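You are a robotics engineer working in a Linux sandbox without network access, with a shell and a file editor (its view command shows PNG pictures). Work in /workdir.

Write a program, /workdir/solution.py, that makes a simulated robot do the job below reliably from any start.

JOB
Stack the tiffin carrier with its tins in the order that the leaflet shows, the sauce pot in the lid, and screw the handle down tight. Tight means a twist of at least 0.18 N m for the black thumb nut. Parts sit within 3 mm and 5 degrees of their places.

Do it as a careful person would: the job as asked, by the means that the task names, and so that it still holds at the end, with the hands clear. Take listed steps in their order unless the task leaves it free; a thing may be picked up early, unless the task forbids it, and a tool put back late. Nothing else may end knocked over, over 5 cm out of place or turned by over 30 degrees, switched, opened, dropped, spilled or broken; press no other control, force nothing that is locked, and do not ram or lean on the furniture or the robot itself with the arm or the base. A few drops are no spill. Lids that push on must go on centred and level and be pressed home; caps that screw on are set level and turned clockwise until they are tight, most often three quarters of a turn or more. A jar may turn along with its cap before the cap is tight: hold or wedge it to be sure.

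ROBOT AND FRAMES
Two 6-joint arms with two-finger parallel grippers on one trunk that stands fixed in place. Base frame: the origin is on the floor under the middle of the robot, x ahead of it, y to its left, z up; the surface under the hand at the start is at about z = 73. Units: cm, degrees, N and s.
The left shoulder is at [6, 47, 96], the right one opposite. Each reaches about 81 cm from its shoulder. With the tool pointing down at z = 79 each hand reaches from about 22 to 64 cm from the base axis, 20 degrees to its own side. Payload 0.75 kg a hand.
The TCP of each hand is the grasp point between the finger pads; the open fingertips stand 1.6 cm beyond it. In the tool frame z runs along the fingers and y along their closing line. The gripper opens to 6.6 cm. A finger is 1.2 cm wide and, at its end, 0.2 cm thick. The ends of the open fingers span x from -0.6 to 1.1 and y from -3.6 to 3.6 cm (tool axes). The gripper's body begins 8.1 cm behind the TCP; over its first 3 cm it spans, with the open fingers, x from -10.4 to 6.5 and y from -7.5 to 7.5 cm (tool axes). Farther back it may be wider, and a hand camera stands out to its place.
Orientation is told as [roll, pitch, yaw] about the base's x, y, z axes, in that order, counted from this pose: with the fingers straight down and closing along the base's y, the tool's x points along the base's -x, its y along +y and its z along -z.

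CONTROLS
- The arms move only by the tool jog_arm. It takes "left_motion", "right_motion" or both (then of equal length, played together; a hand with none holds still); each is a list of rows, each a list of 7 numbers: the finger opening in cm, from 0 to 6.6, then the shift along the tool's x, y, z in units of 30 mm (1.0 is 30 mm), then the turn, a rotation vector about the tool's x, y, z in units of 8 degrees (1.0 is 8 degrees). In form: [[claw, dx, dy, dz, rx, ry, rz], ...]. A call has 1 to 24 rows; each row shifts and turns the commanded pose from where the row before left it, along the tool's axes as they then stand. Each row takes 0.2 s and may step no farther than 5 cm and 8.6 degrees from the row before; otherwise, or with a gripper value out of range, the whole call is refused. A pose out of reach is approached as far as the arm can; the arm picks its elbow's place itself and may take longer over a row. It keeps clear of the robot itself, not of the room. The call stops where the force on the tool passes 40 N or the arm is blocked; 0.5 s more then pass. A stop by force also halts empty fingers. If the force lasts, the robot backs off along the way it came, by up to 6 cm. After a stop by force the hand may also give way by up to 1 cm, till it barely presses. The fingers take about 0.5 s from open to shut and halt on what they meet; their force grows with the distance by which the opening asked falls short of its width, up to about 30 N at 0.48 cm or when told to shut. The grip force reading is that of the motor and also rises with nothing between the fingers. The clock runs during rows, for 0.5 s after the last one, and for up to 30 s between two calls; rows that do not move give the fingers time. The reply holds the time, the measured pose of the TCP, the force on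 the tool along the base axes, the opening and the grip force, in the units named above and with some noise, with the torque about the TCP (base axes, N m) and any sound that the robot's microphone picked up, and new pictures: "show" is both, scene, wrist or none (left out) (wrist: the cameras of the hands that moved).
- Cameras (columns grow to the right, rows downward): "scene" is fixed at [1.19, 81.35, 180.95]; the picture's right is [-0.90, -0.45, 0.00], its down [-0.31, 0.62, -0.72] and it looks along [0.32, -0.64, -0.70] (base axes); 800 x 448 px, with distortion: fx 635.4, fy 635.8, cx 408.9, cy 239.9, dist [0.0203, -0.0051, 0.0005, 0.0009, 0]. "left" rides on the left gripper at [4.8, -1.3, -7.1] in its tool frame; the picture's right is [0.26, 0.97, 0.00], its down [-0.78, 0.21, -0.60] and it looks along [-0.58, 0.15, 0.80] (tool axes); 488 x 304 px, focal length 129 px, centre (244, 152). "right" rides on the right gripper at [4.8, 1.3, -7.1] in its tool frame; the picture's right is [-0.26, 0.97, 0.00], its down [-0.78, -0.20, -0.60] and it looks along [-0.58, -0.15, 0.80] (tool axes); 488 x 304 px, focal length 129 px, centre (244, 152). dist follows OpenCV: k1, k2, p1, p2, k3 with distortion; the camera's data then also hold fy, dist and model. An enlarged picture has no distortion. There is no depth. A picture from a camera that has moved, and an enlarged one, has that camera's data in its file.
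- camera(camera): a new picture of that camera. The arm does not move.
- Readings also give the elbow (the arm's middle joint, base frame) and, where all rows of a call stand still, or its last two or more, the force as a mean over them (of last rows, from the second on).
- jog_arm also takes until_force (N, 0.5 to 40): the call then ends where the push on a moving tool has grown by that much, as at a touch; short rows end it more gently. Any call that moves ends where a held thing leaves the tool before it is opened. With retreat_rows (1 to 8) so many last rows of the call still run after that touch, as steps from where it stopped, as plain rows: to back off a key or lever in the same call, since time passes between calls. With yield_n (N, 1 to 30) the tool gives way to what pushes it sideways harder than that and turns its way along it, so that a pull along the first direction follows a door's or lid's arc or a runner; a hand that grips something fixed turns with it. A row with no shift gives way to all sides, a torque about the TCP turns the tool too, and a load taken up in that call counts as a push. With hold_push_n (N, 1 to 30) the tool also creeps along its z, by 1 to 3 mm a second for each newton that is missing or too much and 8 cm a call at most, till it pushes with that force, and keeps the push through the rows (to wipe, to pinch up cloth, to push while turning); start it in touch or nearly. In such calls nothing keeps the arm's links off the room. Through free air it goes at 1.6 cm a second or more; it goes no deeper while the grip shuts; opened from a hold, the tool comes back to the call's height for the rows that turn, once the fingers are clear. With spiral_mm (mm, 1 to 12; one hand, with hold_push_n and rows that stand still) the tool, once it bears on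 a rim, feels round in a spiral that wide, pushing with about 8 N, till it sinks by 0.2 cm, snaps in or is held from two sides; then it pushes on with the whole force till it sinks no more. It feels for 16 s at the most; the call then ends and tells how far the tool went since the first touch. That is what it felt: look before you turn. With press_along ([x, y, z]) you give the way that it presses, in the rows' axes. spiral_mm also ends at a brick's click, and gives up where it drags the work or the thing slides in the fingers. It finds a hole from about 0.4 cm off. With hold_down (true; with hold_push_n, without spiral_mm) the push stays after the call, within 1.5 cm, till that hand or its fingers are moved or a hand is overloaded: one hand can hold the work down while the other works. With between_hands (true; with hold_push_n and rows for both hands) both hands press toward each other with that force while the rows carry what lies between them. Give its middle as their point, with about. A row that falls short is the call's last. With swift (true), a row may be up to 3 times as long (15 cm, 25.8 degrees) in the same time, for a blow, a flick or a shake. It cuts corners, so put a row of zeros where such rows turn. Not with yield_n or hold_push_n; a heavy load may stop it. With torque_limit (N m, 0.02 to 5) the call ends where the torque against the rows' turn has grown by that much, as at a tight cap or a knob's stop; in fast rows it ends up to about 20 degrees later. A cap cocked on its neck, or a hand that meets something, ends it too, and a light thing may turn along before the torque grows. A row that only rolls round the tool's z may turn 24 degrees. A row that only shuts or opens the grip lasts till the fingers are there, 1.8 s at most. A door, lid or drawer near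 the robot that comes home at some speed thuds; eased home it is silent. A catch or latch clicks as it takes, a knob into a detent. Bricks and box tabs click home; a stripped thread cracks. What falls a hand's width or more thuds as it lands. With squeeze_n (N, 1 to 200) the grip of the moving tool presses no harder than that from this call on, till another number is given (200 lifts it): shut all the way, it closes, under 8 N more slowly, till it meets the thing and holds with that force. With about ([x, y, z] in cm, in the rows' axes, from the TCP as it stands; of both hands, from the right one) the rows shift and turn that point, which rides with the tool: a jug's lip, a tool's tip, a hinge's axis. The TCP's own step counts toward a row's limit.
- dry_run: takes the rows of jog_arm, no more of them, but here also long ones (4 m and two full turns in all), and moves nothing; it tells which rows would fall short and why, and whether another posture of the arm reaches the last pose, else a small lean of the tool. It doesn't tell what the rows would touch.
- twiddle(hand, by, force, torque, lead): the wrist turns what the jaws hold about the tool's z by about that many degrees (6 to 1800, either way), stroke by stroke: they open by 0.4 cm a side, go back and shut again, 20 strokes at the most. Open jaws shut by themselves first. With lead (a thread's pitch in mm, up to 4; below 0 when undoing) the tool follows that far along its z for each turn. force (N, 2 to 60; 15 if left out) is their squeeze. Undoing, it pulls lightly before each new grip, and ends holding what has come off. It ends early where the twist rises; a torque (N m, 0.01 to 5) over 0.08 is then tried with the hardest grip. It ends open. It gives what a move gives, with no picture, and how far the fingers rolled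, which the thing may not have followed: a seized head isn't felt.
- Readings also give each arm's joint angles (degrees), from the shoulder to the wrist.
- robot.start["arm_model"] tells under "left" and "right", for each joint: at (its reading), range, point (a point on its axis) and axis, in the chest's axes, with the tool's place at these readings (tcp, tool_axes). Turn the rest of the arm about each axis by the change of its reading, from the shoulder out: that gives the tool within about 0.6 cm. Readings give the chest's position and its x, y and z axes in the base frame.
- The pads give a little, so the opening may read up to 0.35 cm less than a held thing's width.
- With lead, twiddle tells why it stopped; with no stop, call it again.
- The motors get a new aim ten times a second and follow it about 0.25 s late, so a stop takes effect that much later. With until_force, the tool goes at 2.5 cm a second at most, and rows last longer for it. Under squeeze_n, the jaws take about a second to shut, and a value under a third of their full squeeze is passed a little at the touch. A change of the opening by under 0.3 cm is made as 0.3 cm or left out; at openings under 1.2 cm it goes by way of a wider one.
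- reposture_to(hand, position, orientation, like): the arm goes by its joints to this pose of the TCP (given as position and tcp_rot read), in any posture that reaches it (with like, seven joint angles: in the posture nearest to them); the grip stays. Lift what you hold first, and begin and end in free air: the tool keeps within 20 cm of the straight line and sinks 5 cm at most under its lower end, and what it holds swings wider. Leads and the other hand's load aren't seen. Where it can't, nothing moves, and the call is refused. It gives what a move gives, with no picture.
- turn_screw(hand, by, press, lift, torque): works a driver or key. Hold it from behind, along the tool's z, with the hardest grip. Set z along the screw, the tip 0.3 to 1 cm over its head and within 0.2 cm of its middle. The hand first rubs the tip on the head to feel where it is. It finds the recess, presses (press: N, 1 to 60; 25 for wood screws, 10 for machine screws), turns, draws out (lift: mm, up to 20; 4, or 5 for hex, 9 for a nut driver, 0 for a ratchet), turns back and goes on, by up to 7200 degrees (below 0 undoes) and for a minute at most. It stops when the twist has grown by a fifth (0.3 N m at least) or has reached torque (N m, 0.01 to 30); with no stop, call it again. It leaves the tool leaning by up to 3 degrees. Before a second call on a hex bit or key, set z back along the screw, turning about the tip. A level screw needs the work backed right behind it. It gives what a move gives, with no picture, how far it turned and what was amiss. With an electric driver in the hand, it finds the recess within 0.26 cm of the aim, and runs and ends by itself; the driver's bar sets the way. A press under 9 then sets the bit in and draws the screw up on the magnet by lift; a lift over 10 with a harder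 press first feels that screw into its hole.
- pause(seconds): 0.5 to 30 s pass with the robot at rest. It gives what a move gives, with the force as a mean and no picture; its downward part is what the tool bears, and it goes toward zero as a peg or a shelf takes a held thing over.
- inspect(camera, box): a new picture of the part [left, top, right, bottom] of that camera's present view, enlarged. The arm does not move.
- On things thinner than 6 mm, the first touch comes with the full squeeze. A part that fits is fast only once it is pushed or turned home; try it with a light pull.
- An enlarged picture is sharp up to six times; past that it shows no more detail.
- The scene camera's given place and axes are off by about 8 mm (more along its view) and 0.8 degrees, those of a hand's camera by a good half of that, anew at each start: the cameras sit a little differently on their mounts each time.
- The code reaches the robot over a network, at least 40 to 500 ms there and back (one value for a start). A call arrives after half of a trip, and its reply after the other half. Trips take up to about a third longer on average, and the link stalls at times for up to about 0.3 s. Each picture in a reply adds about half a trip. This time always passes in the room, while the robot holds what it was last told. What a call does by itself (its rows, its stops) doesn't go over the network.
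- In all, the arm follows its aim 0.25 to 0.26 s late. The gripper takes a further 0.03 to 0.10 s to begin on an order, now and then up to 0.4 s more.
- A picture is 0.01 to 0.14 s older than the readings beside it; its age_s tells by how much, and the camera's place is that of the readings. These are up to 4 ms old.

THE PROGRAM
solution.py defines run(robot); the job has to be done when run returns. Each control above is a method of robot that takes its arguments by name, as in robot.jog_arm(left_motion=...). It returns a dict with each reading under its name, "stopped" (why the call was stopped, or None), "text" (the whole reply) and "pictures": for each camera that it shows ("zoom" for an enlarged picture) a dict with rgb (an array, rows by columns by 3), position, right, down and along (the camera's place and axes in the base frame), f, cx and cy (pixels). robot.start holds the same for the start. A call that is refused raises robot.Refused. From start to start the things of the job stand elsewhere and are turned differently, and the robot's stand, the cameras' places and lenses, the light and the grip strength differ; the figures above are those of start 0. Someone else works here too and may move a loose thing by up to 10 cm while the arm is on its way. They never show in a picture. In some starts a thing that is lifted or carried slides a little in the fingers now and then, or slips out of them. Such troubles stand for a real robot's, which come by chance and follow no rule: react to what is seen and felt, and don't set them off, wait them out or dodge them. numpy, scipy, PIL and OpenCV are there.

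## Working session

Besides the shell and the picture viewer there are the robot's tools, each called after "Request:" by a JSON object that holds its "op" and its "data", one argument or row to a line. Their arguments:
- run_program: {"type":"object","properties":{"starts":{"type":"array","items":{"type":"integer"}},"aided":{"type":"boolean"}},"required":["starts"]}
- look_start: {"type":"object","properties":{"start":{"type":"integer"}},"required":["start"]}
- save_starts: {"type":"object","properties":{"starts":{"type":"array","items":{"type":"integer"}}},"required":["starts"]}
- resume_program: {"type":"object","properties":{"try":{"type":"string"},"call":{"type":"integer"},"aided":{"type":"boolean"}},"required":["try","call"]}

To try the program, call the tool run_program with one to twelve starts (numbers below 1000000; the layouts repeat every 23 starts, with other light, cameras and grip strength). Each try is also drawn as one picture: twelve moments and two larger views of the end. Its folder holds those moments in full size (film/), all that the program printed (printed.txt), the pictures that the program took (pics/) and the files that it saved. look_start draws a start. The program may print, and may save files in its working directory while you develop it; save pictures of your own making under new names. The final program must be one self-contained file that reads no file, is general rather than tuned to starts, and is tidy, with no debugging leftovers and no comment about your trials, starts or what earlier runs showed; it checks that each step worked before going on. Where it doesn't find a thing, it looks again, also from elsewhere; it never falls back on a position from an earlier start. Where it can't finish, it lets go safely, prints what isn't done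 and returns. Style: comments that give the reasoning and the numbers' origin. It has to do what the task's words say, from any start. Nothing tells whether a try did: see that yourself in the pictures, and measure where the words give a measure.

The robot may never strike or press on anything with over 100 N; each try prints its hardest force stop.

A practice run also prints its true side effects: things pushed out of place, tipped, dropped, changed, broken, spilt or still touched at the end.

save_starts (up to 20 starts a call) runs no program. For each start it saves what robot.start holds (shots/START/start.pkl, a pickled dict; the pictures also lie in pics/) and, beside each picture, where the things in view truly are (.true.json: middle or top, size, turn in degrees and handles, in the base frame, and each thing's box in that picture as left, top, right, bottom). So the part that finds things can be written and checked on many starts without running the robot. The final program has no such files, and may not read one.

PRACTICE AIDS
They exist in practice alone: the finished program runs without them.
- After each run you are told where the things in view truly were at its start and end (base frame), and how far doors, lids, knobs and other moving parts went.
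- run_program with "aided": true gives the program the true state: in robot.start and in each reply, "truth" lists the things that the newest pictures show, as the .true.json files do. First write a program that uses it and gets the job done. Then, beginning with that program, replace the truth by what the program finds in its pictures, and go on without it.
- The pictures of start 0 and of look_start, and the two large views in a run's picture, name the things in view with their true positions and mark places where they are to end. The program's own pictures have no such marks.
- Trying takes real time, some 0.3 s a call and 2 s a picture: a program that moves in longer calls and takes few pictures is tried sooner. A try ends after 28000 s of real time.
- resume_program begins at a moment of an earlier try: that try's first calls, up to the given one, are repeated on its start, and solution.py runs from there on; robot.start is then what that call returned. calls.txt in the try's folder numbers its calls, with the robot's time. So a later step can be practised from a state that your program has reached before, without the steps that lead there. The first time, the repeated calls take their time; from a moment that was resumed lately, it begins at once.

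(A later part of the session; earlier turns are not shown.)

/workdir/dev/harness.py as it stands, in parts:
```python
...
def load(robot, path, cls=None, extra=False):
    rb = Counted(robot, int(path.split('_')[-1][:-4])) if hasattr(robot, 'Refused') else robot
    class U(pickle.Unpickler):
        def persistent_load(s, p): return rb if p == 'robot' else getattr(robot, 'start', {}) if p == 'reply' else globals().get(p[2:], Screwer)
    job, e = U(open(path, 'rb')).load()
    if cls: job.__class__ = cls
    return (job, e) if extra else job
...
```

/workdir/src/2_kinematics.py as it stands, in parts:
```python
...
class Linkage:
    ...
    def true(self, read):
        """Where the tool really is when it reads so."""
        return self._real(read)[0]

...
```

```bash
cd /workdir && cat src/9d_fitter.py src/9e_nuts.py
```

```text
# ---------------------------------------------------------------------------
# Fitting the parts. The right hand does it; the left one's camera watches from the side.
# ---------------------------------------------------------------------------

# pose: where a part ends, in the frame's axes. leads: its points that have to find their way in,
# which are its holes' lower ends or the middle of its underside. entry: how far above its end they do.
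Seat = collections.namedtuple("Seat", "pose leads entry")
BASE_HEIGHT = .8


def seats(order):
    """The parts' names and seats, in the order in which they go on."""
    def on_rods(z, hole):
        return Seat(shift(z=z), RODS + hole * UP, ROD_TOP - z - hole)

    lid, middle = BASE_HEIGHT + 4 * TIN_HEIGHT, np.zeros((1, 3))
    handle, nuts = lid + .8, lid + 1.2      # on the lid's ears, and on the handle's
    plan = {f"{colour} tin": on_rods(BASE_HEIGHT + i * TIN_HEIGHT, 2.28) for i, colour in enumerate(order)}
    plan |= {"lid": on_rods(lid, .13), "pot": Seat(shift(z=lid + .35), middle, 1.2), "handle": on_rods(handle, 0)}
    return plan | {f"nut {i + 1}": Seat(shift(x, 0, nuts), middle, ROD_TOP - nuts) for i, x in enumerate(RODS[:, 0])}


SHOVED = np.array([.5, .5, .1, 2, 2, 3])        # the carrier's doubts while a part bears on its rods
WATCH = 37      # degrees between the line of the rods and the left camera's view, away from the right arm
FULL_CARRIER = (Cylinder(5.6, 0, 15), Block((-8.5, 8.5), (-1.1, 1.1), (0, ROD_TOP)))


def camera_at(arm, eye, target):
    """The tool's pose that puts its camera at `eye`, with `target` 22 degrees off its axis, away from the fingers."""
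    along = (target - eye) / np.linalg.norm(target - eye)
    down = UP - along * along[2]        # the camera hangs below the hand, so its picture is upside down
    down /= np.linalg.norm(down)
    pose = shift(*eye)
    pose[:3, :3] = np.c_[np.cross(down, along), down, along]
    return pose @ turn_x(-22) @ inv(arm.mount)


def crowds(thing, pose, carrier):
    """Whether a thing at `pose` is too near the carrier for a hand to get at it.

    The hand's body is 6.5 cm deep on its slimmest side; a tin can be taken by its far wall.
    """
    x, y, _ = carry(inv(carrier) @ pose, skin(thing.solids)).T
    gap = min(np.hypot(x, y).min() - 5.6, np.hypot((np.abs(x) - ROD_X).clip(0), y).min() - 1.1)
    return gap < (1.8 if thing.kind == "tin" else 6.5)


class Fitter(Worker):
    def __init__(self, robot):
        super().__init__(robot)
        self.grasp, self.seat = {}, {}

    def loose(self):
        return [thing for thing in self.world.things if thing not in (self.frame, self.world.board)]

    def in_reach(self, pose):
        """With the tool upright over a rod, the right arm is all but straight at 55 cm."""
        spans = reach(self.right, carry(pose, RODS))
        return spans.max() < 55 and spans.min() > 36 and np.ptp(spans) < 7 and tilt(pose) < 2

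    def work_places(self):
        """Places for the frame where the right hand gets at both rods, the least crowded first."""
        arm = self.right
        points = spots(self.world, 6.5, 1.)
        points = points[np.abs(reach(arm, points) - 46) < 5.5]
        places = [shift(*point) @ turn_z(np.arctan2(*(point - arm.shoulder)[1::-1]) / RAD + 80) for point in points]

        def cost(place):
            # At y = -16 the left camera gets near enough, and the strip that both hands reach stays free.
            return (10 * sum(crowds(thing, thing.pose, place) for thing in self.loose())
                    + .2 * apart(place, self.frame.pose) + max(abs(place[1, 3] + 16), 2) ** 2 / 4)

        return [place @ turn_z(angle) for place in sorted(places, key=cost)[:40] for angle in (0, 180)]

    def set_up(self):
        """Brings the frame within reach, after clearing a place for it."""
        arm, frame = self.right, self.frame
        for _ in range(8):
            if self.in_reach(frame.pose):
                return
            room = Room(self.world, frame)
            picks = ranked(arm, frame, frame.pose, room)
            plan = next(((grasp, place) for place in self.work_places() for _, grasp in picks
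                         if min(arm.ease(shift(z=z) @ place @ grasp.pose) for z in (0, ABOVE)) > 5
                         and abs(arm.joints(place @ grasp.pose)[5] - arm.joints(frame.pose @ grasp.pose)[5]) < 90), None)
            if not plan:
                raise Trouble("the frame is out of reach")
            grasp, place = plan
            debug("work place", pp(place), grasp.cost)
            then = Room(self.world, *self.world.things, added=[(FULL_CARRIER, place)])
            blockers = [thing for thing in self.loose() if crowds(thing, thing.pose, place) or (
                apart(thing.pose, place) < 20 and not any(ranked(a, thing, thing.pose, then) for a in self.arms))]
            if blockers:
                self.clear(blockers[0], place)
            elif self.pick(arm, frame, grasp):
                self.put(arm, place)
        raise Trouble("the frame could not be brought within reach")

    def clear(self, thing, carrier):
        """Moves a thing away from the carrier's place, if possible to where it can be taken for fitting."""
        def wanted(place, room):
            if not crowds(thing, place, carrier):
                return best_merit(self.right, thing, place, room, True) or -3

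        if not self.relocate(thing, wanted, [(FULL_CARRIER, carrier)]):
            raise Trouble(f"the {thing.name} can't be moved out of the way")

    def watch(self):
        """Brings the left camera to where it sees the rod that the right hand hides from its own."""
        arm, top = self.left, carry(self.frame.pose, [0, 0, ROD_TOP])
        line = heading(self.frame.pose) % 180
        views = [camera_at(arm, top + carry(turn_z(line - aside) @ turn_y(-above), [27, 0, 0]), top - 5 * UP)
                 for aside in (WATCH, WATCH + 10, WATCH - 10) for above in (15, 25)]
        view = next((view for view in views if arm.ease(view) > 5), None)
        if view is None:
            raise Trouble("the left camera can't be brought to the carrier")
        if np.linalg.norm(arm.miss(view)[:3]) > 4:
            arm.claw = OPEN
            self.travel(arm, view)

    def facing(self, thing):
        """A held part's seat, turned the way that suits the right hand and the left camera."""
        seat = self.seat[thing.name]

        def worth(angle):
            tool = self.frame.pose @ seat.pose @ turn_z(angle) @ shift(z=seat.entry) @ inv(thing.place.pose)
            # The fingers should be beside a round part as the left camera sees it, not before it.
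            hiding = abs(tool[:3, 1] @ carry(turn_z(heading(self.frame.pose) - WATCH), [1, 0, 0]))
            roll = self.right.joints(tool)[5]
            return min(self.right.ease(tool), 30) - 10 * hiding - abs(roll + 30) / 30

        angle = max(range(0, 360, 180 if len(seat.leads) == 2 else 10), key=worth)
        return seat._replace(pose=seat.pose @ turn_z(angle))

    def offsets(self, thing, seat):
        """Where a part's leads are, counted from where they end."""
        return carry(inv(self.frame.pose @ seat.pose) @ thing.pose, seat.leads) - seat.leads

    def over(self, thing, seat, height):
        """The tool's pose that holds a part level at some height over its seat."""
        return upright(self.frame.pose @ seat.pose @ shift(z=height)) @ inv(thing.place.pose)

    def look(self, touched):
        """Measures the carrier with both cameras, and returns the left and the right picture.

        The cameras and the carrier get new places: it is the one thing against the other that counts here.
        """
        for arm in self.arms:
            arm.stance = Place(arm.stance.pose, BENT, guess=shift())
        self.frame.place = Place(self.frame.pose, SHOVED if touched else FLAT, guess=on_board(self.frame.pose))
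        pictures = [arm.picture() for arm in self.arms]
        if len(self.world.refine(pictures, [self.frame], (.6, .3), .4)) < 2:
            raise Lost(self.frame)
        return pictures

    def observe(self, thing, seat, touched, zoomed):
        """Measures a part against the carrier, and returns its offsets."""
        world, frame = self.world, self.frame
        side, own = pictures = self.look(touched)
        zooms = self.close_ups(side, thing.pose, seat)
        if thing.place.hand:
            self.track(thing, own, zooms)
        fits = world.refine(pictures, [thing], (.6, .3), .4)
        debug("whole", np.array([fit.match for fit in fits]), pp(frame.pose), (self.offsets(thing, seat) - seat.entry * UP).ravel() * 10)
        if zoomed:
            fits = world.refine(zooms + self.close_ups(own, thing.pose, seat), [frame, thing], (.2, .1), .3)
            debug("zooms", np.array([fit.match for fit in fits]), pp(frame.pose), (self.offsets(thing, seat) - seat.entry * UP).ravel() * 10, tilt(thing.pose))
        return self.offsets(thing, seat)

    def close_ups(self, whole, pose, seat):
        """Enlarged pictures of a part's ears, as far as the fingers don't hide them, or of all of a small part."""
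        if len(seat.leads) == 1:
            targets = [(carry(pose, [0, 0, 1.2]), 3.4)]
        else:
            targets = [(ear, 2.5) for ear in carry(pose, seat.leads)
                       if whole.shows(carry(inv(whole.camera()), [ear]))[0]]
        return [zoom for target in targets if (zoom := whole.arm.zoom(whole, *target))]

    def line_up(self, thing, seat):
        """Brings a held part's leads to 7 mm over their entries. A hole is 0.7 mm wider all round than a rod."""
        arm = self.right
        arm.settle(self.over(thing, seat, seat.entry + 1.5), .3, 3)
        self.observe(thing, seat, touched=False, zoomed=False)
        arm.settle(self.over(thing, seat, seat.entry + .7), .2)
        self.observe(thing, seat, touched=False, zoomed=True)
        worst = arm.trim(self.over(thing, seat, seat.entry + .7), carry(thing.place.pose, seat.leads), .035)
        debug("trimmed", worst, (self.offsets(thing, seat) - seat.entry * UP).ravel() * 10)

    def approach(self, thing):
        seat = self.facing(thing)
        self.travel(self.right, self.over(thing, seat, seat.entry + 3.5))
        self.watch()
        self.confirm(self.frame, [self.left.picture()])
        return seat

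    def thread(self, thing, seat):
        """Gets a part's holes onto both rods, or the pot into its ring."""
        arm = self.right
        for _ in range(5):
            self.line_up(thing, seat)
            # The shoulder alone lowers the hand by a centimetre; the other joints stick where they are.
            arm.nudge([0, 1.3, 0, 0, 0, 0])
            height = self.offsets(thing, seat)[:, 2].min()
            debug("plunged", (self.offsets(thing, seat) - seat.entry * UP).ravel() * 10)
            if thing.kind == "nut":     # a turn there and back helps it off the tip's shoulder
                roll = arm.joints(arm.aim)[5]
                arm.roll(min(roll + 70, STROKE), 13)
                arm.roll(roll, 13)
                height = self.offsets(thing, seat)[:, 2].min()
            arm.move(shift(z=max(seat.entry - 1.2, .3) - height) @ arm.tool, .3)
            offsets = self.observe(thing, seat, touched=True, zoomed=True)
            if offsets[:, 2].max() < seat.entry - .45 and np.abs(offsets[:, :2]).max() < .3:
                return
            arm.move(shift(z=seat.entry + 1 - offsets[:, 2].min()) @ arm.tool, .5)
        raise Trouble(f"the {thing.name} would not go on")

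    def lower(self, thing, seat):
        """Slides a threaded part down, and lets go where it sits."""
        arm = self.right
        self.frame.place = Place(on_board(self.frame.pose), FLAT)
        for height in np.arange(.7, self.offsets(thing, seat)[:, 2].min() - .5, 2.)[::-1]:
            arm.move(self.over(thing, seat, height), .4)
        if seat.entry > 4:
            self.observe(thing, seat, touched=True, zoomed=False)
        arm.settle(self.over(thing, seat, -.05), .15, 2, .3)
        debug("seated", self.offsets(thing, seat).ravel() * 10, arm.force)
        thing.place = Place(thing.pose, HELD)
        arm.grip(self.grasp[arm].opening)
        arm.move(shift(z=3) @ arm.tool, .5)
        offsets = self.observe(thing, seat, touched=False, zoomed=True)
        debug("released", offsets.ravel() * 10, tilt(thing.pose))
        self.add_to_carrier(thing, seat)

    def add_to_carrier(self, thing, seat):
        self.world.things.remove(thing)
        self.frame.solids += tuple(solid.moved(*seat.pose[[0, 2], 3]) for solid in thing.solids)
        if thing.kind in ("tin", "lid"):
            self.frame.top = *thing.top[:2], seat.pose


# ---------------------------------------------------------------------------
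# Screwing the handle down. The lid rocks on the top tin's rim, so a nut that is
# tightened alone tips it: both are first run down till they touch, then tightened.
# ---------------------------------------------------------------------------

ON_ROD = np.array([.3, .3, .3, .05, .05, .05])      # a nut's doubts once the rod holds it upright
STROKE, PITCH = 150., .1        # the last joint rolls from minus to plus this much; the thread is M6 x 1
FINGERTIPS = .95    # above a nut's underside: on its body, and 1 cm clear of the handle's grip all round
TIGHT = .3          # N m: the 0.18 asked for, 0.05 of friction in the wrist, and a margin


class Screwer(Fitter):
    def gauge(self, nut, seat):
        """How far a nut on its rod is above the handle."""
        world = self.world
        side, own = self.look(touched=False)
        zooms = self.close_ups(side, nut.pose, seat)
        poses = [self.frame.pose @ seat.pose @ shift(z=height) for height in np.arange(-.1, seat.entry, .15)]
        fits = [(fit.match, pose) for pose in poses for zoom in zooms
                if (fit := world.trial(zoom, nut, (.12,), pose))]
        match, pose = max(fits, key=lambda item: item[0], default=(0, None))
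        if match < .55:
            raise Lost(nut)
        nut.place = Place(pose, ON_ROD)
        fits = world.refine(zooms + self.close_ups(own, pose, seat), [self.frame, nut], (.2, .1), .3)
        debug("gauge", match, np.array([fit.match for fit in fits]), pp(self.frame.pose), self.offsets(nut, seat)[0] * 10)
        return self.offsets(nut, seat)[0, 2]

    def over_nut(self, pose, height=0.):
        """The upright tool, turned as it is now, with its fingers round a nut or some way above."""
        level = turn_z(heading(self.right.tool @ DOWN)) @ DOWN
        return shift(*pose[:3, 3] + (FINGERTIPS + 1.6 + height) * UP) @ level

    def take_nut(self, pose):
        arm, goal = self.right, self.over_nut(pose)
        arm.claw = 3.8
        arm.settle(shift(z=1.5) @ goal, .2, 3)
        arm.settle(goal, .12, 3, .5)
        arm.trim(goal, [[0, 0, 1.]], .05, 4)
        debug("take nut", arm.miss(goal), arm.force)
        arm.grip(0)
        if not 2.2 < arm.gap < 2.9:
            raise Trouble("the fingers missed a nut on its rod")

    def wind_back(self):
        """Open fingers would catch on the handle's grip, so they rise above it first."""
        self.withdraw(self.right, 3.4, 3)
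        self.right.roll(-STROKE)

    def run_down(self, nut, seat):
        """Turns a threaded nut till it touches the handle. It slides freely to about 7 mm above it."""
        arm, stalls = self.right, 0
        arm.move(self.over(nut, seat, .8), .4)
        nut.place = Place(upright(nut.pose), ON_ROD)
        for _ in range(int(seat.entry / PITCH * 180 / STROKE)):
            self.wind_back()
            height = self.gauge(nut, seat)
            if height < -.05 or stalls and height < .04 * 2 ** stalls:
                self.add_to_carrier(nut, seat)
                return
            if stalls == 3:
                break
            self.take_nut(nut.pose)
            # A free nut takes 0.05 N m, one that touches the handle 0.12.
            stalls = 0 if arm.roll(STROKE, 13, torque_limit=.12) else stalls + 1
            debug("stroke", stalls, arm.joints(arm.read)[5], arm.reply["right_ft_torque"], arm.force)
        raise Trouble(f"{nut.name} does not run down its rod")

    def tighten(self, seat):
        """Turns a nut that touches the handle till the wrist bears the full twist. Returns that twist."""
        arm = self.right
        arm.claw = 3.8
        self.travel(arm, self.over_nut(self.frame.pose @ seat.pose, 3.5))
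        self.watch()
        for _ in range(6):
            self.wind_back()
            zooms = [zoom for whole in self.look(False) for zoom in self.close_ups(whole, self.frame.pose @ seat.pose, seat)]
            self.world.refine(zooms, [self.frame], (.2, .1), .3)
            debug("tighten", pp(self.frame.pose))
            self.take_nut(self.frame.pose @ seat.pose)
            # Short strokes, in case that the carrier turns along; then small steps, to read the twist at rest.
            if arm.roll(60 - STROKE, 3, torque_limit=TIGHT - .1):
                continue
            debug("stopped at", arm.joints(arm.read)[5])
            for _ in range(12):
                arm.send([arm.aim @ turn_z(1.5)] * 4)
                twist = arm.reply["right_ft_torque"][2]
                debug("twist", twist, arm.joints(arm.read)[5], arm.joints(arm.aim)[5], arm.force)
                if twist >= TIGHT:
                    arm.send([arm.aim @ turn_z(-2)])
                    self.withdraw(arm, 3.4, 4)
                    return twist
        raise Trouble("a nut does not come tight")
```

```bash
cd /workdir && cat dev/harness.py dev/util.py dev/r1.py dev/r2.py dev/r3.py dev/mk.sh dev/off.py dev/m.py dev/sim.py dev/t4.py dev/all4.sh dev/lay.py
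```

```text
import pickle, time, sys, os, glob, traceback
np.set_printoptions(precision=2, suppress=True, linewidth=200, legacy="1.25")
class Counted:
    def __init__(s, robot, n=0): s.r, s.n, s.start, s.Refused, s.last = robot, n, robot.start, robot.Refused, robot.start
    def __getattr__(s, k):
        f = getattr(s.r, k)
        def call(**a):
            s.last = f(**a); s.n += 1
            if k in ('camera', 'inspect'):
                os.makedirs('rep', exist_ok=True)
                for name, p in s.last['pictures'].items():
                    cv2.imwrite('rep/%04d_%s.png' % (s.n, name), p['rgb'][:, :, ::-1]); pickle.dump({q: v for q, v in p.items() if q != 'rgb'}, open('rep/%04d_%s.pkl' % (s.n, name), 'wb'))
            else: open('moves.txt', 'a').write('%d %s %s\n' % (s.n, k, s.last['text'].replace('\n', ' | ')))
            return s.last
        return call
class _P(pickle.Pickler):
    def persistent_id(s, o):
        if isinstance(o, Counted): return 'robot'
        if isinstance(o, type) and o.__name__ in globals() and globals()[o.__name__] is o and o.__module__ == Counted.__module__: return 'c:' + o.__name__
        if isinstance(o, dict) and 'pictures' in o: return 'reply'
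        if o is Grasp: return 'c:Grasp'
def save(job, tag='', extra=None, name='state'):
    rb = job.arms[0].robot; os.makedirs('rep', exist_ok=True)
    with open(f'rep/{name}_{rb.n}.pkl', 'wb') as f: _P(f).dump((job, extra))
    if tag: print('SAVED', rb.n, tag)
def load(robot, path, cls=None, extra=False):
    rb = Counted(robot, int(path.split('_')[-1][:-4])) if hasattr(robot, 'Refused') else robot
    class U(pickle.Unpickler):
        def persistent_load(s, p): return rb if p == 'robot' else getattr(robot, 'start', {}) if p == 'reply' else globals().get(p[2:], Screwer)
    job, e = U(open(path, 'rb')).load()
    if cls: job.__class__ = cls
    return (job, e) if extra else job
def resume(robot, run, n, cls=None): return load(robot, glob.glob(f'/workdir/runs/{run}*/rep/state_{n}.pkl')[0], cls)
def debug(*a): print(NOW(), *[round(float(x), 2) if isinstance(x, (float, np.floating)) else x for x in a])
_rb = [None]
def NOW(): return '[%s]' % (_rb[0].n if _rb[0] else '')
_init = Counted.__init__
def _i2(s, *a): _init(s, *a); _rb[0] = s
Counted.__init__ = _i2
def pp(T): return '%s h%.1f t%.1f' % (T[:3, 3], heading(T), tilt(T))
#ONLINE
def _wrap(cls, name):
    f = getattr(cls, name)
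    def g(self, *a, **k):
        save(self, '', (a, k), name)
        return f(self, *a, **k)
    setattr(cls, name, g)
for _n in ("observe", "pick", "gauge", "examine", "seek"):
    for _c in (Scout, Worker, Fitter, Screwer):
        if _n in _c.__dict__: _wrap(_c, _n)
def reshape(job):
    for t in job.part.values():
        if t is not job.frame: t.solids=tuple(SHAPES[t.kind])
    job.frame.solids=tuple(SHAPES['frame'])+tuple(s.moved(*job.seat[n].pose[[0,2],3]) for n in job.seat if job.part[n] not in job.world.things for s in job.part[n].solids)
def say(arm,tag): print(NOW(),tag,arm.reply['text'].split('\n')[:1],arm.reply['stopped'],pp(arm.tool),arm.force,arm.reply['right_ft_torque'],arm.gap,arm.joints(arm.read))
def run(robot):
    job=Fitter(Counted(robot));t0=time.time()
    job.survey();job.seat=seats(('green','red','white','yellow'));save(job,'surveyed')
    job.set_up();save(job,'set up')
    for n in list(job.seat)[:7]:
        t=job.part[n];job.fetch(t);save(job,'fetched '+n);seat=job.approach(t);job.thread(t,seat);job.lower(t,seat);save(job,'lowered '+n)
    print('real',time.time()-t0)
def run(robot):
    job=resume(robot,'025',611,Screwer);job.seat=seats(('green','red','white','yellow'));reshape(job);arm=job.right
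    for n in ('nut 1','nut 2'):
        t=job.part[n];job.fetch(t);save(job,'fetched');seat=job.approach(t);job.thread(t,seat);save(job,'threaded',seat);job.run_down(t,seat);save(job,'snug')
    for n in ('nut 2','nut 1','nut 2'):
        print(job.tighten(job.seat[n]));save(job,'tight')
def run(robot):
    job,seat=load(robot,'/workdir/runs/029_start5/rep/state_764.pkl',Screwer,extra=True);arm=job.right;t=job.part['nut 1']
    print([k for k in robot.start],robot.start.get('truth') and robot.start['truth'][0])
    for k in range(14):
        to=arm.joints(arm.aim)[5]+10
        rows=[[0,0,0,0,0,0,5/8]]*2+[[0]*7]*3
        arm.note(arm.robot.jog_arm(right_motion=rows));arm.aim=arm.aim@turn_z(10)
        print('%.1f %.1f'%(to,arm.joints(arm.read)[5]),arm.reply['right_ft_torque'],arm.force,arm.reply.get('sound'),end=' ')
        d=arm.robot.camera(camera='left');tr={x['name']:x for x in d['truth']} if isinstance(d['truth'],list) else {x['name']:x for x in d['truth']['things']}
        print([(tr[n]['centre'],tr[n]['yaw'],tr[n]['tilt']) for n in('carrier frame','carrier lid') if n in tr])
        if abs(tr['carrier frame']['yaw']+55)>12: break
    p=job.left.picture();job.left.zoom(p,carry(job.frame.pose,[0,0,16]),6)
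#!/bin/bash
# mk.sh tail.py : build solution.py from src + dev harness + tail
cd /workdir; cat src/[1-9]*.py dev/harness.py $(for f in "$@"; do echo dev/$f; done) > solution.py
import glob,json,pickle,sys,time
exec(''.join(open(f).read() for f in sorted(glob.glob('/workdir/src/[1-9]*.py'))))
np.set_printoptions(precision=2,suppress=True,linewidth=200)
def loadpic(f):
    p=json.load(open(f[:-4]+'.json'));p['rgb']=cv2.imread(f)[:,:,::-1].copy();p['name']=f.split('_')[-1][:-4];return p
def readpose(r,h):
    T=shift(*r[h+'_position']);T[:3,:3]=Rotation.from_euler('xyz',r[h+'_tcp_rot'],degrees=True).as_matrix();return T@DOWN
def truth(st):
    seen={}
    for f in glob.glob(f'/workdir/shots/{st%23}/pics/*.true.json'):
        for t in json.load(open(f))['things']: seen[(t['name'],tuple(t['centre']))]=t
    return list(seen.values())
def sheet(ims,nc,path='/workdir/pics/a.png',w=None):
    if w: ims=[cv2.resize(i,(w,int(i.shape[0]*w/i.shape[1])),interpolation=cv2.INTER_AREA) for i in ims]
    H=max(i.shape[0] for i in ims);W=max(i.shape[1] for i in ims)
    o=np.zeros((H*((len(ims)+nc-1)//nc),W*nc,3),np.uint8)
    for i,a in enumerate(ims): o[i//nc*H:i//nc*H+a.shape[0],i%nc*W:i%nc*W+a.shape[1]]=a
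    cv2.imwrite(path,o)
def draw(pic,u,k=2,im=None,col=(0,255,255)):
    if im is None: im=cv2.resize(pic.rgb[:,:,::-1],None,fx=k,fy=k,interpolation=cv2.INTER_CUBIC)
    for x,y in u: cv2.circle(im,(int(((x+.5)*k-.5)*8),int(((y+.5)*k-.5)*8)),6,col,-1,cv2.LINE_AA,3)
    return im
exec(open('/workdir/dev/harness.py').read().split('#ONLINE')[0])
def rd(run): return glob.glob('/workdir/runs/%s*'%run)[0]
def rep(run,n):
    f=glob.glob('%s/rep/%04d_*.png'%(rd(run),n))[0];p=pickle.load(open(f[:-4]+'.pkl','rb'));p['rgb']=cv2.imread(f)[:,:,::-1].copy();return f.split('_')[-1][:-4],p
class Replay:
    def __init__(s,run,n): s.run,s.n=run,n
    def camera(s,**k):
        s.n+=1;name,p=rep(s.run,s.n);return {'pictures':{name:p}}
    inspect=camera
def replay(run,name,n):
    job,(a,k)=load(Replay(run,n),'%s/rep/%s_%d.pkl'%(rd(run),name,n),extra=True);return job,a,k
SEEN=[]
_pi=Picture.__init__
def _p2(s,*a): _pi(s,*a);SEEN.append(s)
Picture.__init__=_p2
def overlay(W,p,things,k=2,im=None,col=(0,255,255)):
    for t in things:
        P=inv(p.camera())@p.pose_of(t);pts=outline(t.solids,inv(P)[:3,3],max(.08,4*np.linalg.norm(P[:3,3])/p.f/k),lambda x:p.shows(carry(P,x)))[0]
        for o in W.things:
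            if o not in(t,W.board):
                for s in o.solids: pts=pts[~s.hides(carry(inv(o.pose)@t.pose,pts),carry(inv(o.pose),p.camera()[:3,3]),0.)]
        im=draw(p,p.pixels(carry(P,pts)),k,im,col)
    return im
import sys,glob,cv2,numpy as np
# m.py run_dir [ncols width] patterns...
d=glob.glob('/workdir/runs/'+sys.argv[1]+'*')[0];nc=int(sys.argv[2]);w=int(sys.argv[3]);fs=[]
for p in sys.argv[4:]: fs+=sorted(glob.glob(f'{d}/{p}' if '/' in p else f'{d}/rep/{p.zfill(4) if p.isdigit() else p}*.png'))
ims=[]
for f in fs:
    i=cv2.imread(f);i=cv2.resize(i,(w,int(i.shape[0]*w/i.shape[1])),interpolation=cv2.INTER_AREA if w<i.shape[1] else cv2.INTER_CUBIC);cv2.putText(i,f.split('/')[-1][:-4],(3,14),0,.5,(0,0,255),1);ims.append(i)
H=max(i.shape[0] for i in ims);o=np.zeros((H*((len(ims)+nc-1)//nc),w*nc,3),np.uint8)
for k,a in enumerate(ims): o[k//nc*H:k//nc*H+a.shape[0],k%nc*w:k%nc*w+w]=a
cv2.imwrite('/workdir/pics/a.png',o);print(len(fs))
# kinematic mock of the whole job with perfect perception
from off import *
NAMES={'green':'green tin','red ':'red tin','white':'white tin','yellow':'yellow tin','lid':'lid','frame':'frame','pot':'pot','handle':'handle','nut':'nut'}
class Mock:
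    def __init__(s,st): s.start=pickle.load(open(f'/workdir/shots/{st}/start.pkl','rb'));s.n=0
def make(cls,st,upright_only=True):
    job=cls(Mock(st));W=job.world;k=0
    for t in truth(st):
        if 'board' in t['name']:
            W.board=Thing('board','board',Place(shift(*t['centre'][:2],73)@turn_z(t['yaw']),FLAT));W.things.append(W.board)
    for t in truth(st):
        for a,b in NAMES.items():
            if a in t['name'] and 'leaflet' not in t['name']:
                if b=='nut': k+=1;b='nut %d'%k
                th=job.part[b];P=shift(*t['centre'])@turn_z(t['yaw'])
                if t['tilt']>45 and not upright_only: P=P@turn_x(t['tilt'])
                th.place=Place(P@shift(z=-t['size'][2]/2),FLAT);W.things.append(th)
    for a in job.arms:
        def send(aims,a=a,**k):
            a.aim=a.read=aims[-1];a.gap=a.claw;a.robot.n+=1
        a.send=send;a.synced=True;a.aim=a.read=a.parked
        a.follow=lambda q,a=a,**k:a.send([a.forward(x) for x in q]) if len(q) else None
        a.picture=lambda:None
    job.confirm=lambda *a:True;job.track=lambda *a:None
    return job
from sim import *
import sys
class M(Fitter):
    def pick(s,arm,thing,grasp):
        s.make_way(arm,thing.pose)
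        arm.claw=OPEN;s.travel(arm,shift(z=ABOVE)@thing.pose@grasp.pose);s.grasp[arm]=grasp
        arm.read=arm.aim=thing.pose@grasp.pose;thing.place=Place(inv(arm.tool)@thing.pose,HELD,arm);arm.claw=arm.gap=grasp.width
        arm.read=arm.aim=shift(z=3)@arm.read;return True
    def put(s,arm,place):
        th=s.load(arm);s.make_way(arm,place);s.travel(arm,shift(z=2.5)@place@inv(th.place.pose));th.place=Place(place,FLAT);arm.claw=arm.gap=OPEN
        arm.read=arm.aim=shift(z=2.5)@arm.read;s.log.append('%s>%s(%.0f,%.0f)'%(th.name[:3],arm.name[0],*place[:2,3]))
    def go(s):
        s.set_up()
        for n in ('green tin','red tin','white tin','yellow tin','lid','pot','handle','nut 1','nut 2'):
            t=s.part[n];s.fetch(t);a=s.right
            if t.kind=='nut':
                P=max((s.frame.pose@shift(RODS[int(n[-1])-1,0],0,ROD_TOP+2)@turn_z(k) for k in range(0,360,30)),key=lambda p:a.ease(p@inv(t.place.pose)))
            else: P=s.seat_of(t,ROD_TOP+2.5-HOLE.get(t.kind,0))
            s.travel(a,P@inv(t.place.pose));s.watch();s.ease.append(round(a.ease(a.tool)))
            if t.kind in('nut','pot'): s.world.things.remove(t)
            else: s.add_to_carrier(t,s.seat_of(t,s.level))
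            a.claw=a.gap=OPEN
import builtins
g=globals()
import off;off.debug=lambda*a:None
for st in map(int,sys.argv[1:]):
    j=make(M,st);j.log=[];j.ease=[];t0=time.time()
    try: j.go();r='ok'
    except Trouble as e: r=str(e)
    print(st,r,' '.join(j.log),min(j.ease,default=0),'%.0fs'%(time.time()-t0),flush=True)
cd /workdir/dev; export OMP_NUM_THREADS=1; (python t4.py 0 1 2 3 4 5 6 7 8 9 10 11 > /tmp/a.txt 2>&1 &  python t4.py 12 13 14 15 16 17 18 19 20 21 22 >/tmp/b.txt 2>&1; wait); cat /tmp/a.txt /tmp/b.txt
from off import *
for st in range(23):
    T=truth(st);s=''
    for n,k in (('frame','F'),('green','G'),('red ','R'),('white','W'),('yellow','Y'),('lid','L'),('pot','P'),('handle','H'),('nut','N')):
        for t in T:
            if n in t['name']: s+=' %s(%.0f,%.0f%s%s)'%(k,t['centre'][0],t['centre'][1],',%d'%(t['yaw']%180) if k not in 'FPN' else '',' t%d'%t['tilt'] if t['tilt'] else '')
    print(st,s)
```

```bash
cd /workdir && cat runs/031_start5/printed.txt | cut -c1-220 | tail -90; python dev/lay.py 2>/dev/null || (cd dev && python lay.py)
```

```text
[614] confirm nut 1 0.93 moved 0.24 [ 33.   -45.32  73.81] h-0.1 t0.0
[617] confirm nut 1 0.94 moved 0.09 [ 33.01 -45.31  73.8 ] h-0.2 t0.0
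[621] at nut 1 [ 0.08  0.09  0.03  0.13 -0.27 -0.09] [-1.9 -0.6  2.1]
[622] shut 2.43 2.6 [-0.03  0.08  0.03  0.2   0.02 -0.09]
[624] track nut 1 0.89 0.86 6 [-0.11 -0.16  0.13  0.45 -0.64  3.01]
SAVED 624 fetched
[627] confirm frame 0.79 moved 0.08 [ 44.31 -13.09  73.8 ] h122.5 t0.0
[633] track nut 1 0.95 0.79 15 [-0.01 -0.   -0.   -0.11  0.96 -0.05]
[633] whole [0.75 0.93] [ 44.32 -13.02  73.8 ] h122.5 t0.0 [-2.08  1.24 16.42]
[639] track nut 1 1.0 0.92 6 [-0.06 -0.03  0.11 -0.08  0.2  -2.98]
[639] whole [0.77 0.98] [ 44.31 -13.02  73.8 ] h122.5 t0.0 [ 0.66 -0.29  7.38]
[640] zooms [0.63 0.69 0.94 0.86] [ 44.26 -13.14  73.8 ] h122.8 t0.0 [ 0.51 -0.39  7.93] 0.49
[643] trimmed 0.02 [ 0.04 -0.19  7.34]
[644] plunged [ 0.24 -0.21 -1.23]
[650] track nut 1 0.95 0.67 15 [-0.05 -0.01  0.1   0.02 -0.15 -0.02]
[650] whole [0.75 0.95] [ 44.23 -13.1   73.81] h122.1 t0.2 [ -0.33   0.62 -12.57]
[651] zooms [0.48 0.58 0.87 0.81] [ 44.18 -13.16  73.78] h122.4 t0.5 [ -0.25   0.81 -13.  ] 1.28
SAVED 651 threaded
[659] gauge 0.89 [0.5  0.56 0.87 0.86] [ 44.26 -13.08  73.8 ] h122.5 t0.1 [-0.11  1.25  5.75]
[666] take nut [-0.02  0.03 -0.19  0.06 -0.06 -0.03] [-0.6 -1.8 -0.9]
[668] stroke 0 149.63 [-0.26, 0.05, 0.01] [0.9 2.  1. ]
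[675] gauge 0.88 [0.45 0.65 0.89 0.81] [ 44.25 -13.03  73.79] h122.5 t0.1 [0.05 1.14 4.98]
[683] take nut [ 0.08  0.1   0.03  0.22 -0.25 -0.06] [-0.5 -0.4 -1.6]
[685] stroke 0 149.58 [-0.22, -0.08, 0.02] [1.1 1.2 3. ]
[692] gauge 0.91 [0.45 0.49 0.91 0.85] [ 44.07 -12.98  73.81] h124.4 t0.1 [-0.05  0.96  3.78]
[697] take nut [-0.02 -0.04 -0.23 -0.47  0.23 -0.07] [4.7 5.4 1.9]
[699] stroke 0 149.92 [0.28, -0.23, 0.0] [-3.6 -4.4  0.3]
[706] gauge 0.9 [0.44 0.53 0.9  0.81] [ 43.88 -12.91  73.8 ] h125.5 t0.1 [-0.19  0.4   3.21]
[712] take nut [ 0.02 -0.02 -0.05 -0.17  0.05  0.09] [ 2.2  3.3 -2.9]
[714] stroke 0 149.66 [-0.09, 0.21, 0.06] [ 1.   0.8 -2.2]
[721] gauge 0.92 [0.43 0.58 0.93 0.86] [ 43.67 -12.8   73.8 ] h126.2 t0.1 [-0.67  0.18  2.43]
[725] take nut [-0.02 -0.03 -0.12 -0.17  0.07 -0.2 ] [-2.3 -3.7  0.6]
[727] stroke 0 149.59 [-0.08, -0.12, 0.05] [-6.2 -7.3  0.3]
[734] gauge 0.91 [0.4  0.55 0.9  0.85] [ 43.64 -12.74  73.8 ] h125.8 t0.1 [-0.67  0.18  1.81]
[741] take nut [-0.03 -0.02 -0.04  0.07  0.21 -0.03] [ 0.9 -0.5 -0.3]
[743] stroke 0 149.99 [-0.28, 0.11, 0.01] [4.6 3.9 1.4]
[750] gauge 0.85 [0.43 0.58 0.84 0.85] [ 43.55 -12.67  73.8 ] h125.9 t0.1 [-0.89  0.14  1.04]
[756] take nut [ 0.06  0.03  0.13  0.11 -0.02  0.03] [-3.1 -4.6 -0.7]
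[758] stroke 0 149.66 [0.03, -0.22, 0.07] [-5.  -6.5  0.3]
[765] gauge 0.9 [0.46 0.6  0.9  0.87] [ 43.44 -12.54  73.8 ] h125.1 t0.1 [-0.55  0.04  0.31]
[772] take nut [-0.01  0.04 -0.09  0.01  0.09 -0.02] [ 0.4 -1.4  0.1]
[774] stroke 0 149.26 [-0.05, 0.11, 0.07] [-1.8 -2.2 -0.2]
[781] gauge 0.92 [0.32 0.52 0.93 0.85] [ 43.22 -12.4   73.81] h125.5 t0.1 [-0.35  0.17 -1.79]
SAVED 781 snug
[784] confirm nut 2 0.94 moved 0.21 [ 38.1  -45.94  73.81] h0.0 t0.0
[786] confirm nut 2 0.94 moved 0.08 [ 38.09 -45.95  73.81] h0.0 t0.0
[788] at nut 2 [-0.03  0.04  0.06  0.23 -0.06  0.29] [ 0.7 -0.9  2.3]
[789] shut 2.43 2.6 [-0.05 -0.02  0.09  0.16  0.12 -0.41]
[791] track nut 2 1.0 0.98 1 [-0.14 -0.09  0.16  0.32  0.19 -0.03]
SAVED 791 fetched
[793] confirm failed frame 0.66
[793] found frame 0.99 [ 43.11 -12.21  73.8 ] h124.6 t0.2 [0.69]
Traceback (most recent call last):
  File "solution.py", line 1863, in run
    t=job.part[n];job.fetch(t);save(job,'fetched');seat=job.approach(t);job.thread(t,seat);save(job,'threaded',seat);job.run_down(t,seat);save(job,'snug')
                                                        ~~~~~~~~~~~~^^^
  File "solution.py", line 1664, in approach
    self.confirm(self.frame, [self.left.picture()])
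    ~~~~~~~~~~~~^^^^^^^^^^^^^^^^^^^^^^^^^^^^^^^^^^^
  File "solution.py", line 1246, in confirm
    raise Lost(thing)
<run_path>.Lost: the frame is not where it was
0  F(52,-11) G(36,-23,85) R(56,15,4) W(58,-32,90) Y(37,0,63) L(60,31,166) P(33,26) H(55,-50,153) N(40,-36) N(42,-43)
1  F(48,-6) G(32,-31,66) R(54,14,90) W(54,-27,90) Y(36,16,16) L(52,40,108 t5) P(31,30) H(56,-46,62) N(38,-10) N(48,-38)
2  F(48,-6) G(38,-27,90) R(54,14,90) W(52,-26,77) Y(37,16,88) L(50,38,157 t8) P(32,36) H(56,-44,171) N(41,-50) N(37,-43)
3  F(58,-6) G(42,-43,97) R(64,14,90) W(64,-27,90) Y(46,14,150) L(63,35,10) P(38,38 t20) H(60,-49,1) N(47,-12) N(63,-40)
4  F(48,-6) G(36,-33,169) R(54,14,90) W(54,-27,90) Y(32,12,81) L(50,38,27 t8) P(26,32 t17) H(51,-43,0) N(42,-48) N(54,-52)
5  F(48,-6) G(38,-27,90) R(54,14,90) W(54,-27,90) Y(33,18,98) L(52,36,23) P(38,34) H(51,-49,159) N(38,-46) N(33,-45)
6  F(42,-6) G(33,-27,90) R(48,12,87) W(48,-29,71) Y(28,6,89) L(50,33,23) P(28,30) H(42,-49,165) N(27,-40) N(40,-43)
7  F(42,-11) G(29,-33,23) R(42,10,146) W(48,-32,90) Y(26,-13,84) L(40,34,175 t7) P(34,23) H(48,-52,166) N(36,-52) N(40,-45)
8  F(48,-6) G(31,-12,68) R(54,14,90) W(50,-31,43) Y(38,14,90) L(52,37,157) P(28,9) H(37,-52,37 t4) N(26,-32 t90) N(54,-48)
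9  F(48,-6) G(34,-27,86) R(54,14,90) W(44,-51,1 t8) Y(33,-1,96) L(46,35,100) P(30,29) H(51,-34,73) N(44,-30) N(31,-51 t7)
10  F(58,-6) G(48,-27,90) R(61,15,91) W(64,-27,90) Y(43,16,128) L(62,38,167 t8) P(39,32) H(58,-47,77 t4) N(68,-47) N(35,-41 t90)
11  F(42,-11) G(26,-23,77) R(49,12,85) W(48,-32,90) Y(33,9,90) L(53,32,72) P(35,26) H(52,-49,156) N(28,-50) N(24,-39)
12  F(52,-6) G(40,-30,83) R(58,14,90) W(56,-45,89) Y(40,16,8) L(53,34,116) P(33,36) H(41,-53,1 t92) N(36,-11) N(62,-21)
13  F(48,-16) G(32,-47,111) R(54,4,90) W(54,-37,90) Y(33,4,81) L(53,24,26) P(28,28 t19) H(60,-55,106) N(50,-60) N(28,-30)
14  F(48,-6) G(31,-19,96) R(54,14,90) W(54,-27,90) Y(32,11,65) L(58,37,75) P(37,27) H(57,-45,53) N(46,-48) N(40,-42)
15  F(48,-6) G(38,-27,90) R(44,15,166) W(54,-27,90) Y(35,-4,89) L(57,36,78) P(28,23) H(28,-28,93) N(29,-44) N(42,-49)
16  F(48,-6) G(38,-28,0) R(54,14,90) W(54,-27,90) Y(32,7,71) L(53,35,131) P(32,28) H(53,-44,4) N(32,-38) N(47,-52 t90)
17  F(42,-11) G(33,-32,90) R(48,9,90) W(48,-32,90) Y(33,9,90) L(38,29,149) P(23,4) H(28,-47,160) N(21,-35 t90) N(34,-57)
18  F(48,-6) G(31,-23,105) R(54,14,90) W(52,-27,24) Y(33,13,131) L(57,36,109) P(30,34) H(51,-43,0) N(56,-49) N(29,-43)
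19  F(48,-11) G(31,-26,62) R(54,9,90) W(54,-32,90) Y(35,10,94) L(49,33,129 t6) P(35,31) H(40,-56,113 t4) N(30,-46) N(53,-55)
20  F(52,-6) G(43,-27,90) R(58,15,105) W(58,-27,90) Y(43,14,90) L(55,39,58 t6) P(39,30) H(32,-46,77 t4) N(49,-48) N(56,-50)
21  F(48,-6) G(32,-19,101) R(54,14,90) W(56,-44,131) Y(38,14,90) L(46,35,154) P(31,39 t18) H(35,-45,8) N(32,-38) N(35,-54 t180)
22  F(48,-6) G(33,-31,88) R(54,14,90) W(54,-27,90) Y(33,11,104) L(51,34,86) P(30,36) H(49,-43,19) N(45,-52) N(51,-52)
```

```bash
cd /workdir && ls runs; ls runs/031_start5; tail -5 runs/031_start5/moves.txt | cut -c1-900; python - <<'E'
import json,glob
t=json.load(open(glob.glob('/workdir/shots/5/pics/*scene.true.json')[0]))
for x in t['things']: print({k:v for k,v in x.items() if k!='box'})
print([k for k in t])
E
```

```text
013_start1
013_start10
013_start12
013_start13
013_start17
013_start19
013_start21
013_start3
013_start5
013_start7
013_start8
013_start9
023_start5
024_start5
025_start5
026_start5
027_start5
028_start5
029_start5
030_start5
031_start5
calls.txt
film
film.png
moves.txt
pics
printed.txt
rep
solution.py
787 jog_arm time: 1028.8 | left_position: [45.33, 4.98, 97.33] | left_tcp_rot: [17.0, -46.6, -118.3] | left_ft_force: [0.9, 0.1, 0.0] | left_ft_torque: [0.0, 0.01, -0.04] | left_finger_gap: 6.56 | left_grip_force: 0.1 | left_joint angles: [33.5, 30.1, 0.0, 76.4, 51.4, 58.3, -99.9] | left_elbow: [22.79, 35.77, 119.01] | right_position: [37.85, -45.9, 77.11] | right_tcp_rot: [-0.4, -0.3, 106.5] | right_ft_force: [1.5, 0.3, 2.8] | right_ft_torque: [-0.01, 0.17, 0.04] | right_finger_gap: 4.0 | right_grip_force: 0.0 | right_joint angles: [1.8, 19.4, 0.0, 128.0, 0.6, 32.3, -105.4] | right_elbow: [21.61, -46.5, 122.31] | right joints allow a turn about the tool's z of: [280.0, -70.0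] | chest position: [-0.01, 0.0, 96.0] | chest axes: [[1.0, 0.0, 0.0], [0.0, 1.0, 0.0], [0.0, 0.0, 1.0]]
788 jog_arm time: 1030.0 | left_position: [45.33, 4.98, 97.33] | left_tcp_rot: [17.0, -46.6, -118.3] | left_ft_force: [0.5, 0.4, -0.4] | left_ft_torque: [0.05, -0.03, 0.0] | left_finger_gap: 6.56 | left_grip_force: 0.1 | left_joint angles: [33.5, 30.1, 0.0, 76.4, 51.4, 58.3, -99.9] | left_elbow: [22.79, 35.77, 119.01] | right_position: [37.8, -45.95, 76.02] | right_tcp_rot: [-0.3, 0.0, 106.3] | right_ft_force: [0.7, -0.9, 2.3] | right_ft_torque: [0.01, 0.17, -0.05] | right_finger_gap: 4.0 | right_grip_force: 0.1 | right_joint angles: [1.9, 21.2, 0.0, 128.1, 0.1, 30.3, -104.6] | right_elbow: [22.39, -46.5, 121.81] | right joints allow a turn about the tool's z of: [280.0, -70.0] | chest position: [-0.01, 0.0, 96.0] | chest axes: [[1.0, 0.0, 0.0], [0.0, 1.0, 0.0], [0.0, 0.0, 1.0]]
789 jog_arm time: 1031.5 | left_position: [45.33, 4.98, 97.33] | left_tcp_rot: [17.0, -46.6, -118.3] | left_ft_force: [-0.5, -0.5, 0.0] | left_mean force: [-0.19, 0.13, -0.21] | left_ft_torque: [-0.02, -0.02, 0.0] | left_finger_gap: 6.56 | left_grip_force: 0.0 | left_joint angles: [33.5, 30.1, 0.0, 76.4, 51.4, 58.3, -99.9] | left_elbow: [22.79, 35.77, 119.01] | right_position: [37.82, -45.9, 75.99] | right_tcp_rot: [-0.5, 0.0, 107.0] | right_ft_force: [1.5, -0.7, 5.4] | right_mean force: [1.68, 0.0, 2.88] | right_ft_torque: [-0.09, 0.2, 0.0] | right_finger_gap: 2.43 | right_grip_force: 32.2 | right_joint angles: [1.9, 21.3, 0.0, 128.2, 0.2, 30.1, -105.4] | right_elbow: [22.39, -46.5, 121.81] | right joints allow a turn about the tool's z of: [280.0, -70.0] | chest position: [-0.01, 0.0, 96.0] | chest axes: [[1.0, 0.0, 0.0], [0.0, 1.0, -0.0001], [0.0, 0.0001, 1.0]]
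790 jog_arm time: 1033.3 | left_position: [45.33, 4.98, 97.33] | left_tcp_rot: [17.0, -46.6, -118.3] | left_ft_force: [0.3, -0.1, -0.6] | left_ft_torque: [0.02, -0.01, 0.02] | left_finger_gap: 6.56 | left_grip_force: 0.1 | left_joint angles: [33.5, 30.1, 0.0, 76.4, 51.4, 58.3, -99.9] | left_elbow: [22.79, 35.77, 119.01] | right_position: [37.81, -45.87, 79.18] | right_tcp_rot: [-0.7, -0.1, 106.7] | right_ft_force: [-1.5, 0.4, -5.0] | right_ft_torque: [0.06, -0.16, 0.0] | right_finger_gap: 2.43 | right_grip_force: 32.3 | right_joint angles: [1.9, 15.6, 0.0, 128.0, 0.3, 35.8, -105.1] | right_elbow: [19.81, -46.5, 123.3] | right joints allow a turn about the tool's z of: [280.0, -70.0] | chest position: [-0.01, 0.0, 96.0] | chest axes: [[1.0, 0.0, 0.0], [0.0, 1.0, 0.0], [0.0, 0.0, 1.0]]
792 jog_arm time: 1038.6 | left_position: [45.33, 4.98, 97.33] | left_tcp_rot: [17.0, -46.6, -118.3] | left_ft_force: [-0.1, 0.1, -0.2] | left_ft_torque: [0.0, -0.03, -0.01] | left_finger_gap: 6.56 | left_grip_force: 0.1 | left_joint angles: [33.5, 30.1, 0.0, 76.4, 51.4, 58.3, -99.9] | left_elbow: [22.79, 35.77, 119.01] | right_position: [46.86, -18.49, 97.79] | right_tcp_rot: [0.9, -0.7, 93.4] | right_ft_force: [-5.4, -3.3, -2.5] | right_ft_torque: [0.12, -0.11, 0.01] | right_finger_gap: 2.43 | right_grip_force: 31.9 | right_joint angles: [34.5, 29.6, 0.0, 63.1, 1.0, 87.8, -59.0] | right_elbow: [22.49, -35.7, 119.22] | right joints allow a turn about the tool's z of: [230.0, -110.0] | chest position: [-0.01, 0.0, 96.0] | chest axes: [[1.0, 0.0, 0.0], [0.0, 1.0, 0.0], [0.0, 0.0, 1.0]]
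{'name': 'green enamel tin', 'centre': [38.0, -26.8, 75.6], 'size': [17.0, 11.0, 3.6], 'yaw': -90.0, 'tilt': 0, 'foot_top_z': [73.8, 77.4]}
{'name': 'red enamel tin', 'centre': [53.5, 14.2, 75.6], 'size': [17.0, 11.0, 3.6], 'yaw': -90.0, 'tilt': 0, 'foot_top_z': [73.8, 77.4]}
{'name': 'white enamel tin', 'centre': [53.5, -26.8, 75.6], 'size': [17.0, 11.0, 3.6], 'yaw': -90.0, 'tilt': 0, 'foot_top_z': [73.8, 77.4]}
{'name': 'yellow enamel tin', 'centre': [32.9, 17.9, 75.6], 'size': [17.0, 11.0, 3.6], 'yaw': 98.0, 'tilt': 0, 'foot_top_z': [73.8, 77.4]}
{'name': 'carrier lid', 'centre': [51.8, 36.0, 74.6], 'size': [17.0, 11.2, 1.6], 'yaw': -157.0, 'tilt': 0, 'foot_top_z': [73.8, 75.4]}
{'name': 'orange sauce pot', 'centre': [37.8, 34.1, 75.1], 'size': [4.4, 4.4, 2.7], 'yaw': -163.0, 'tilt': 0, 'foot_top_z': [73.8, 76.5]}
{'name': 'carrier handle', 'centre': [51.4, -48.8, 76.4], 'size': [17.0, 2.2, 5.2], 'yaw': -21.0, 'tilt': 0, 'foot_top_z': [73.8, 79.0]}
{'name': 'black thumb nut', 'centre': [37.8, -45.9, 74.8], 'size': [2.6, 2.6, 2.0], 'yaw': 65.0, 'tilt': 0, 'foot_top_z': [73.8, 75.8]}
{'name': 'black thumb nut', 'centre': [32.9, -45.1, 74.8], 'size': [2.6, 2.6, 2.0], 'yaw': -177.0, 'tilt': 0, 'foot_top_z': [73.8, 75.8]}
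{'name': 'carrier frame', 'centre': [47.5, -6.3, 83.0], 'size': [17.0, 11.2, 18.5], 'yaw': -90.0, 'tilt': 0, 'foot_top_z': [73.8, 92.3]}
{'name': 'blue prep board', 'centre': [44.5, -6.3, 73.4], 'size': [88.0, 34.0, 0.8], 'yaw': -90.0, 'tilt': 0, 'foot_top_z': [73.0, 73.8]}
{'name': 'tiffin leaflet', 'centre': [74.8, -8.6, 86.3], 'size': [42.0, 19.3, 26.5], 'yaw': -91.0, 'tilt': 0, 'foot_top_z': [73.0, 99.5]}
['time_s', 'things']
```

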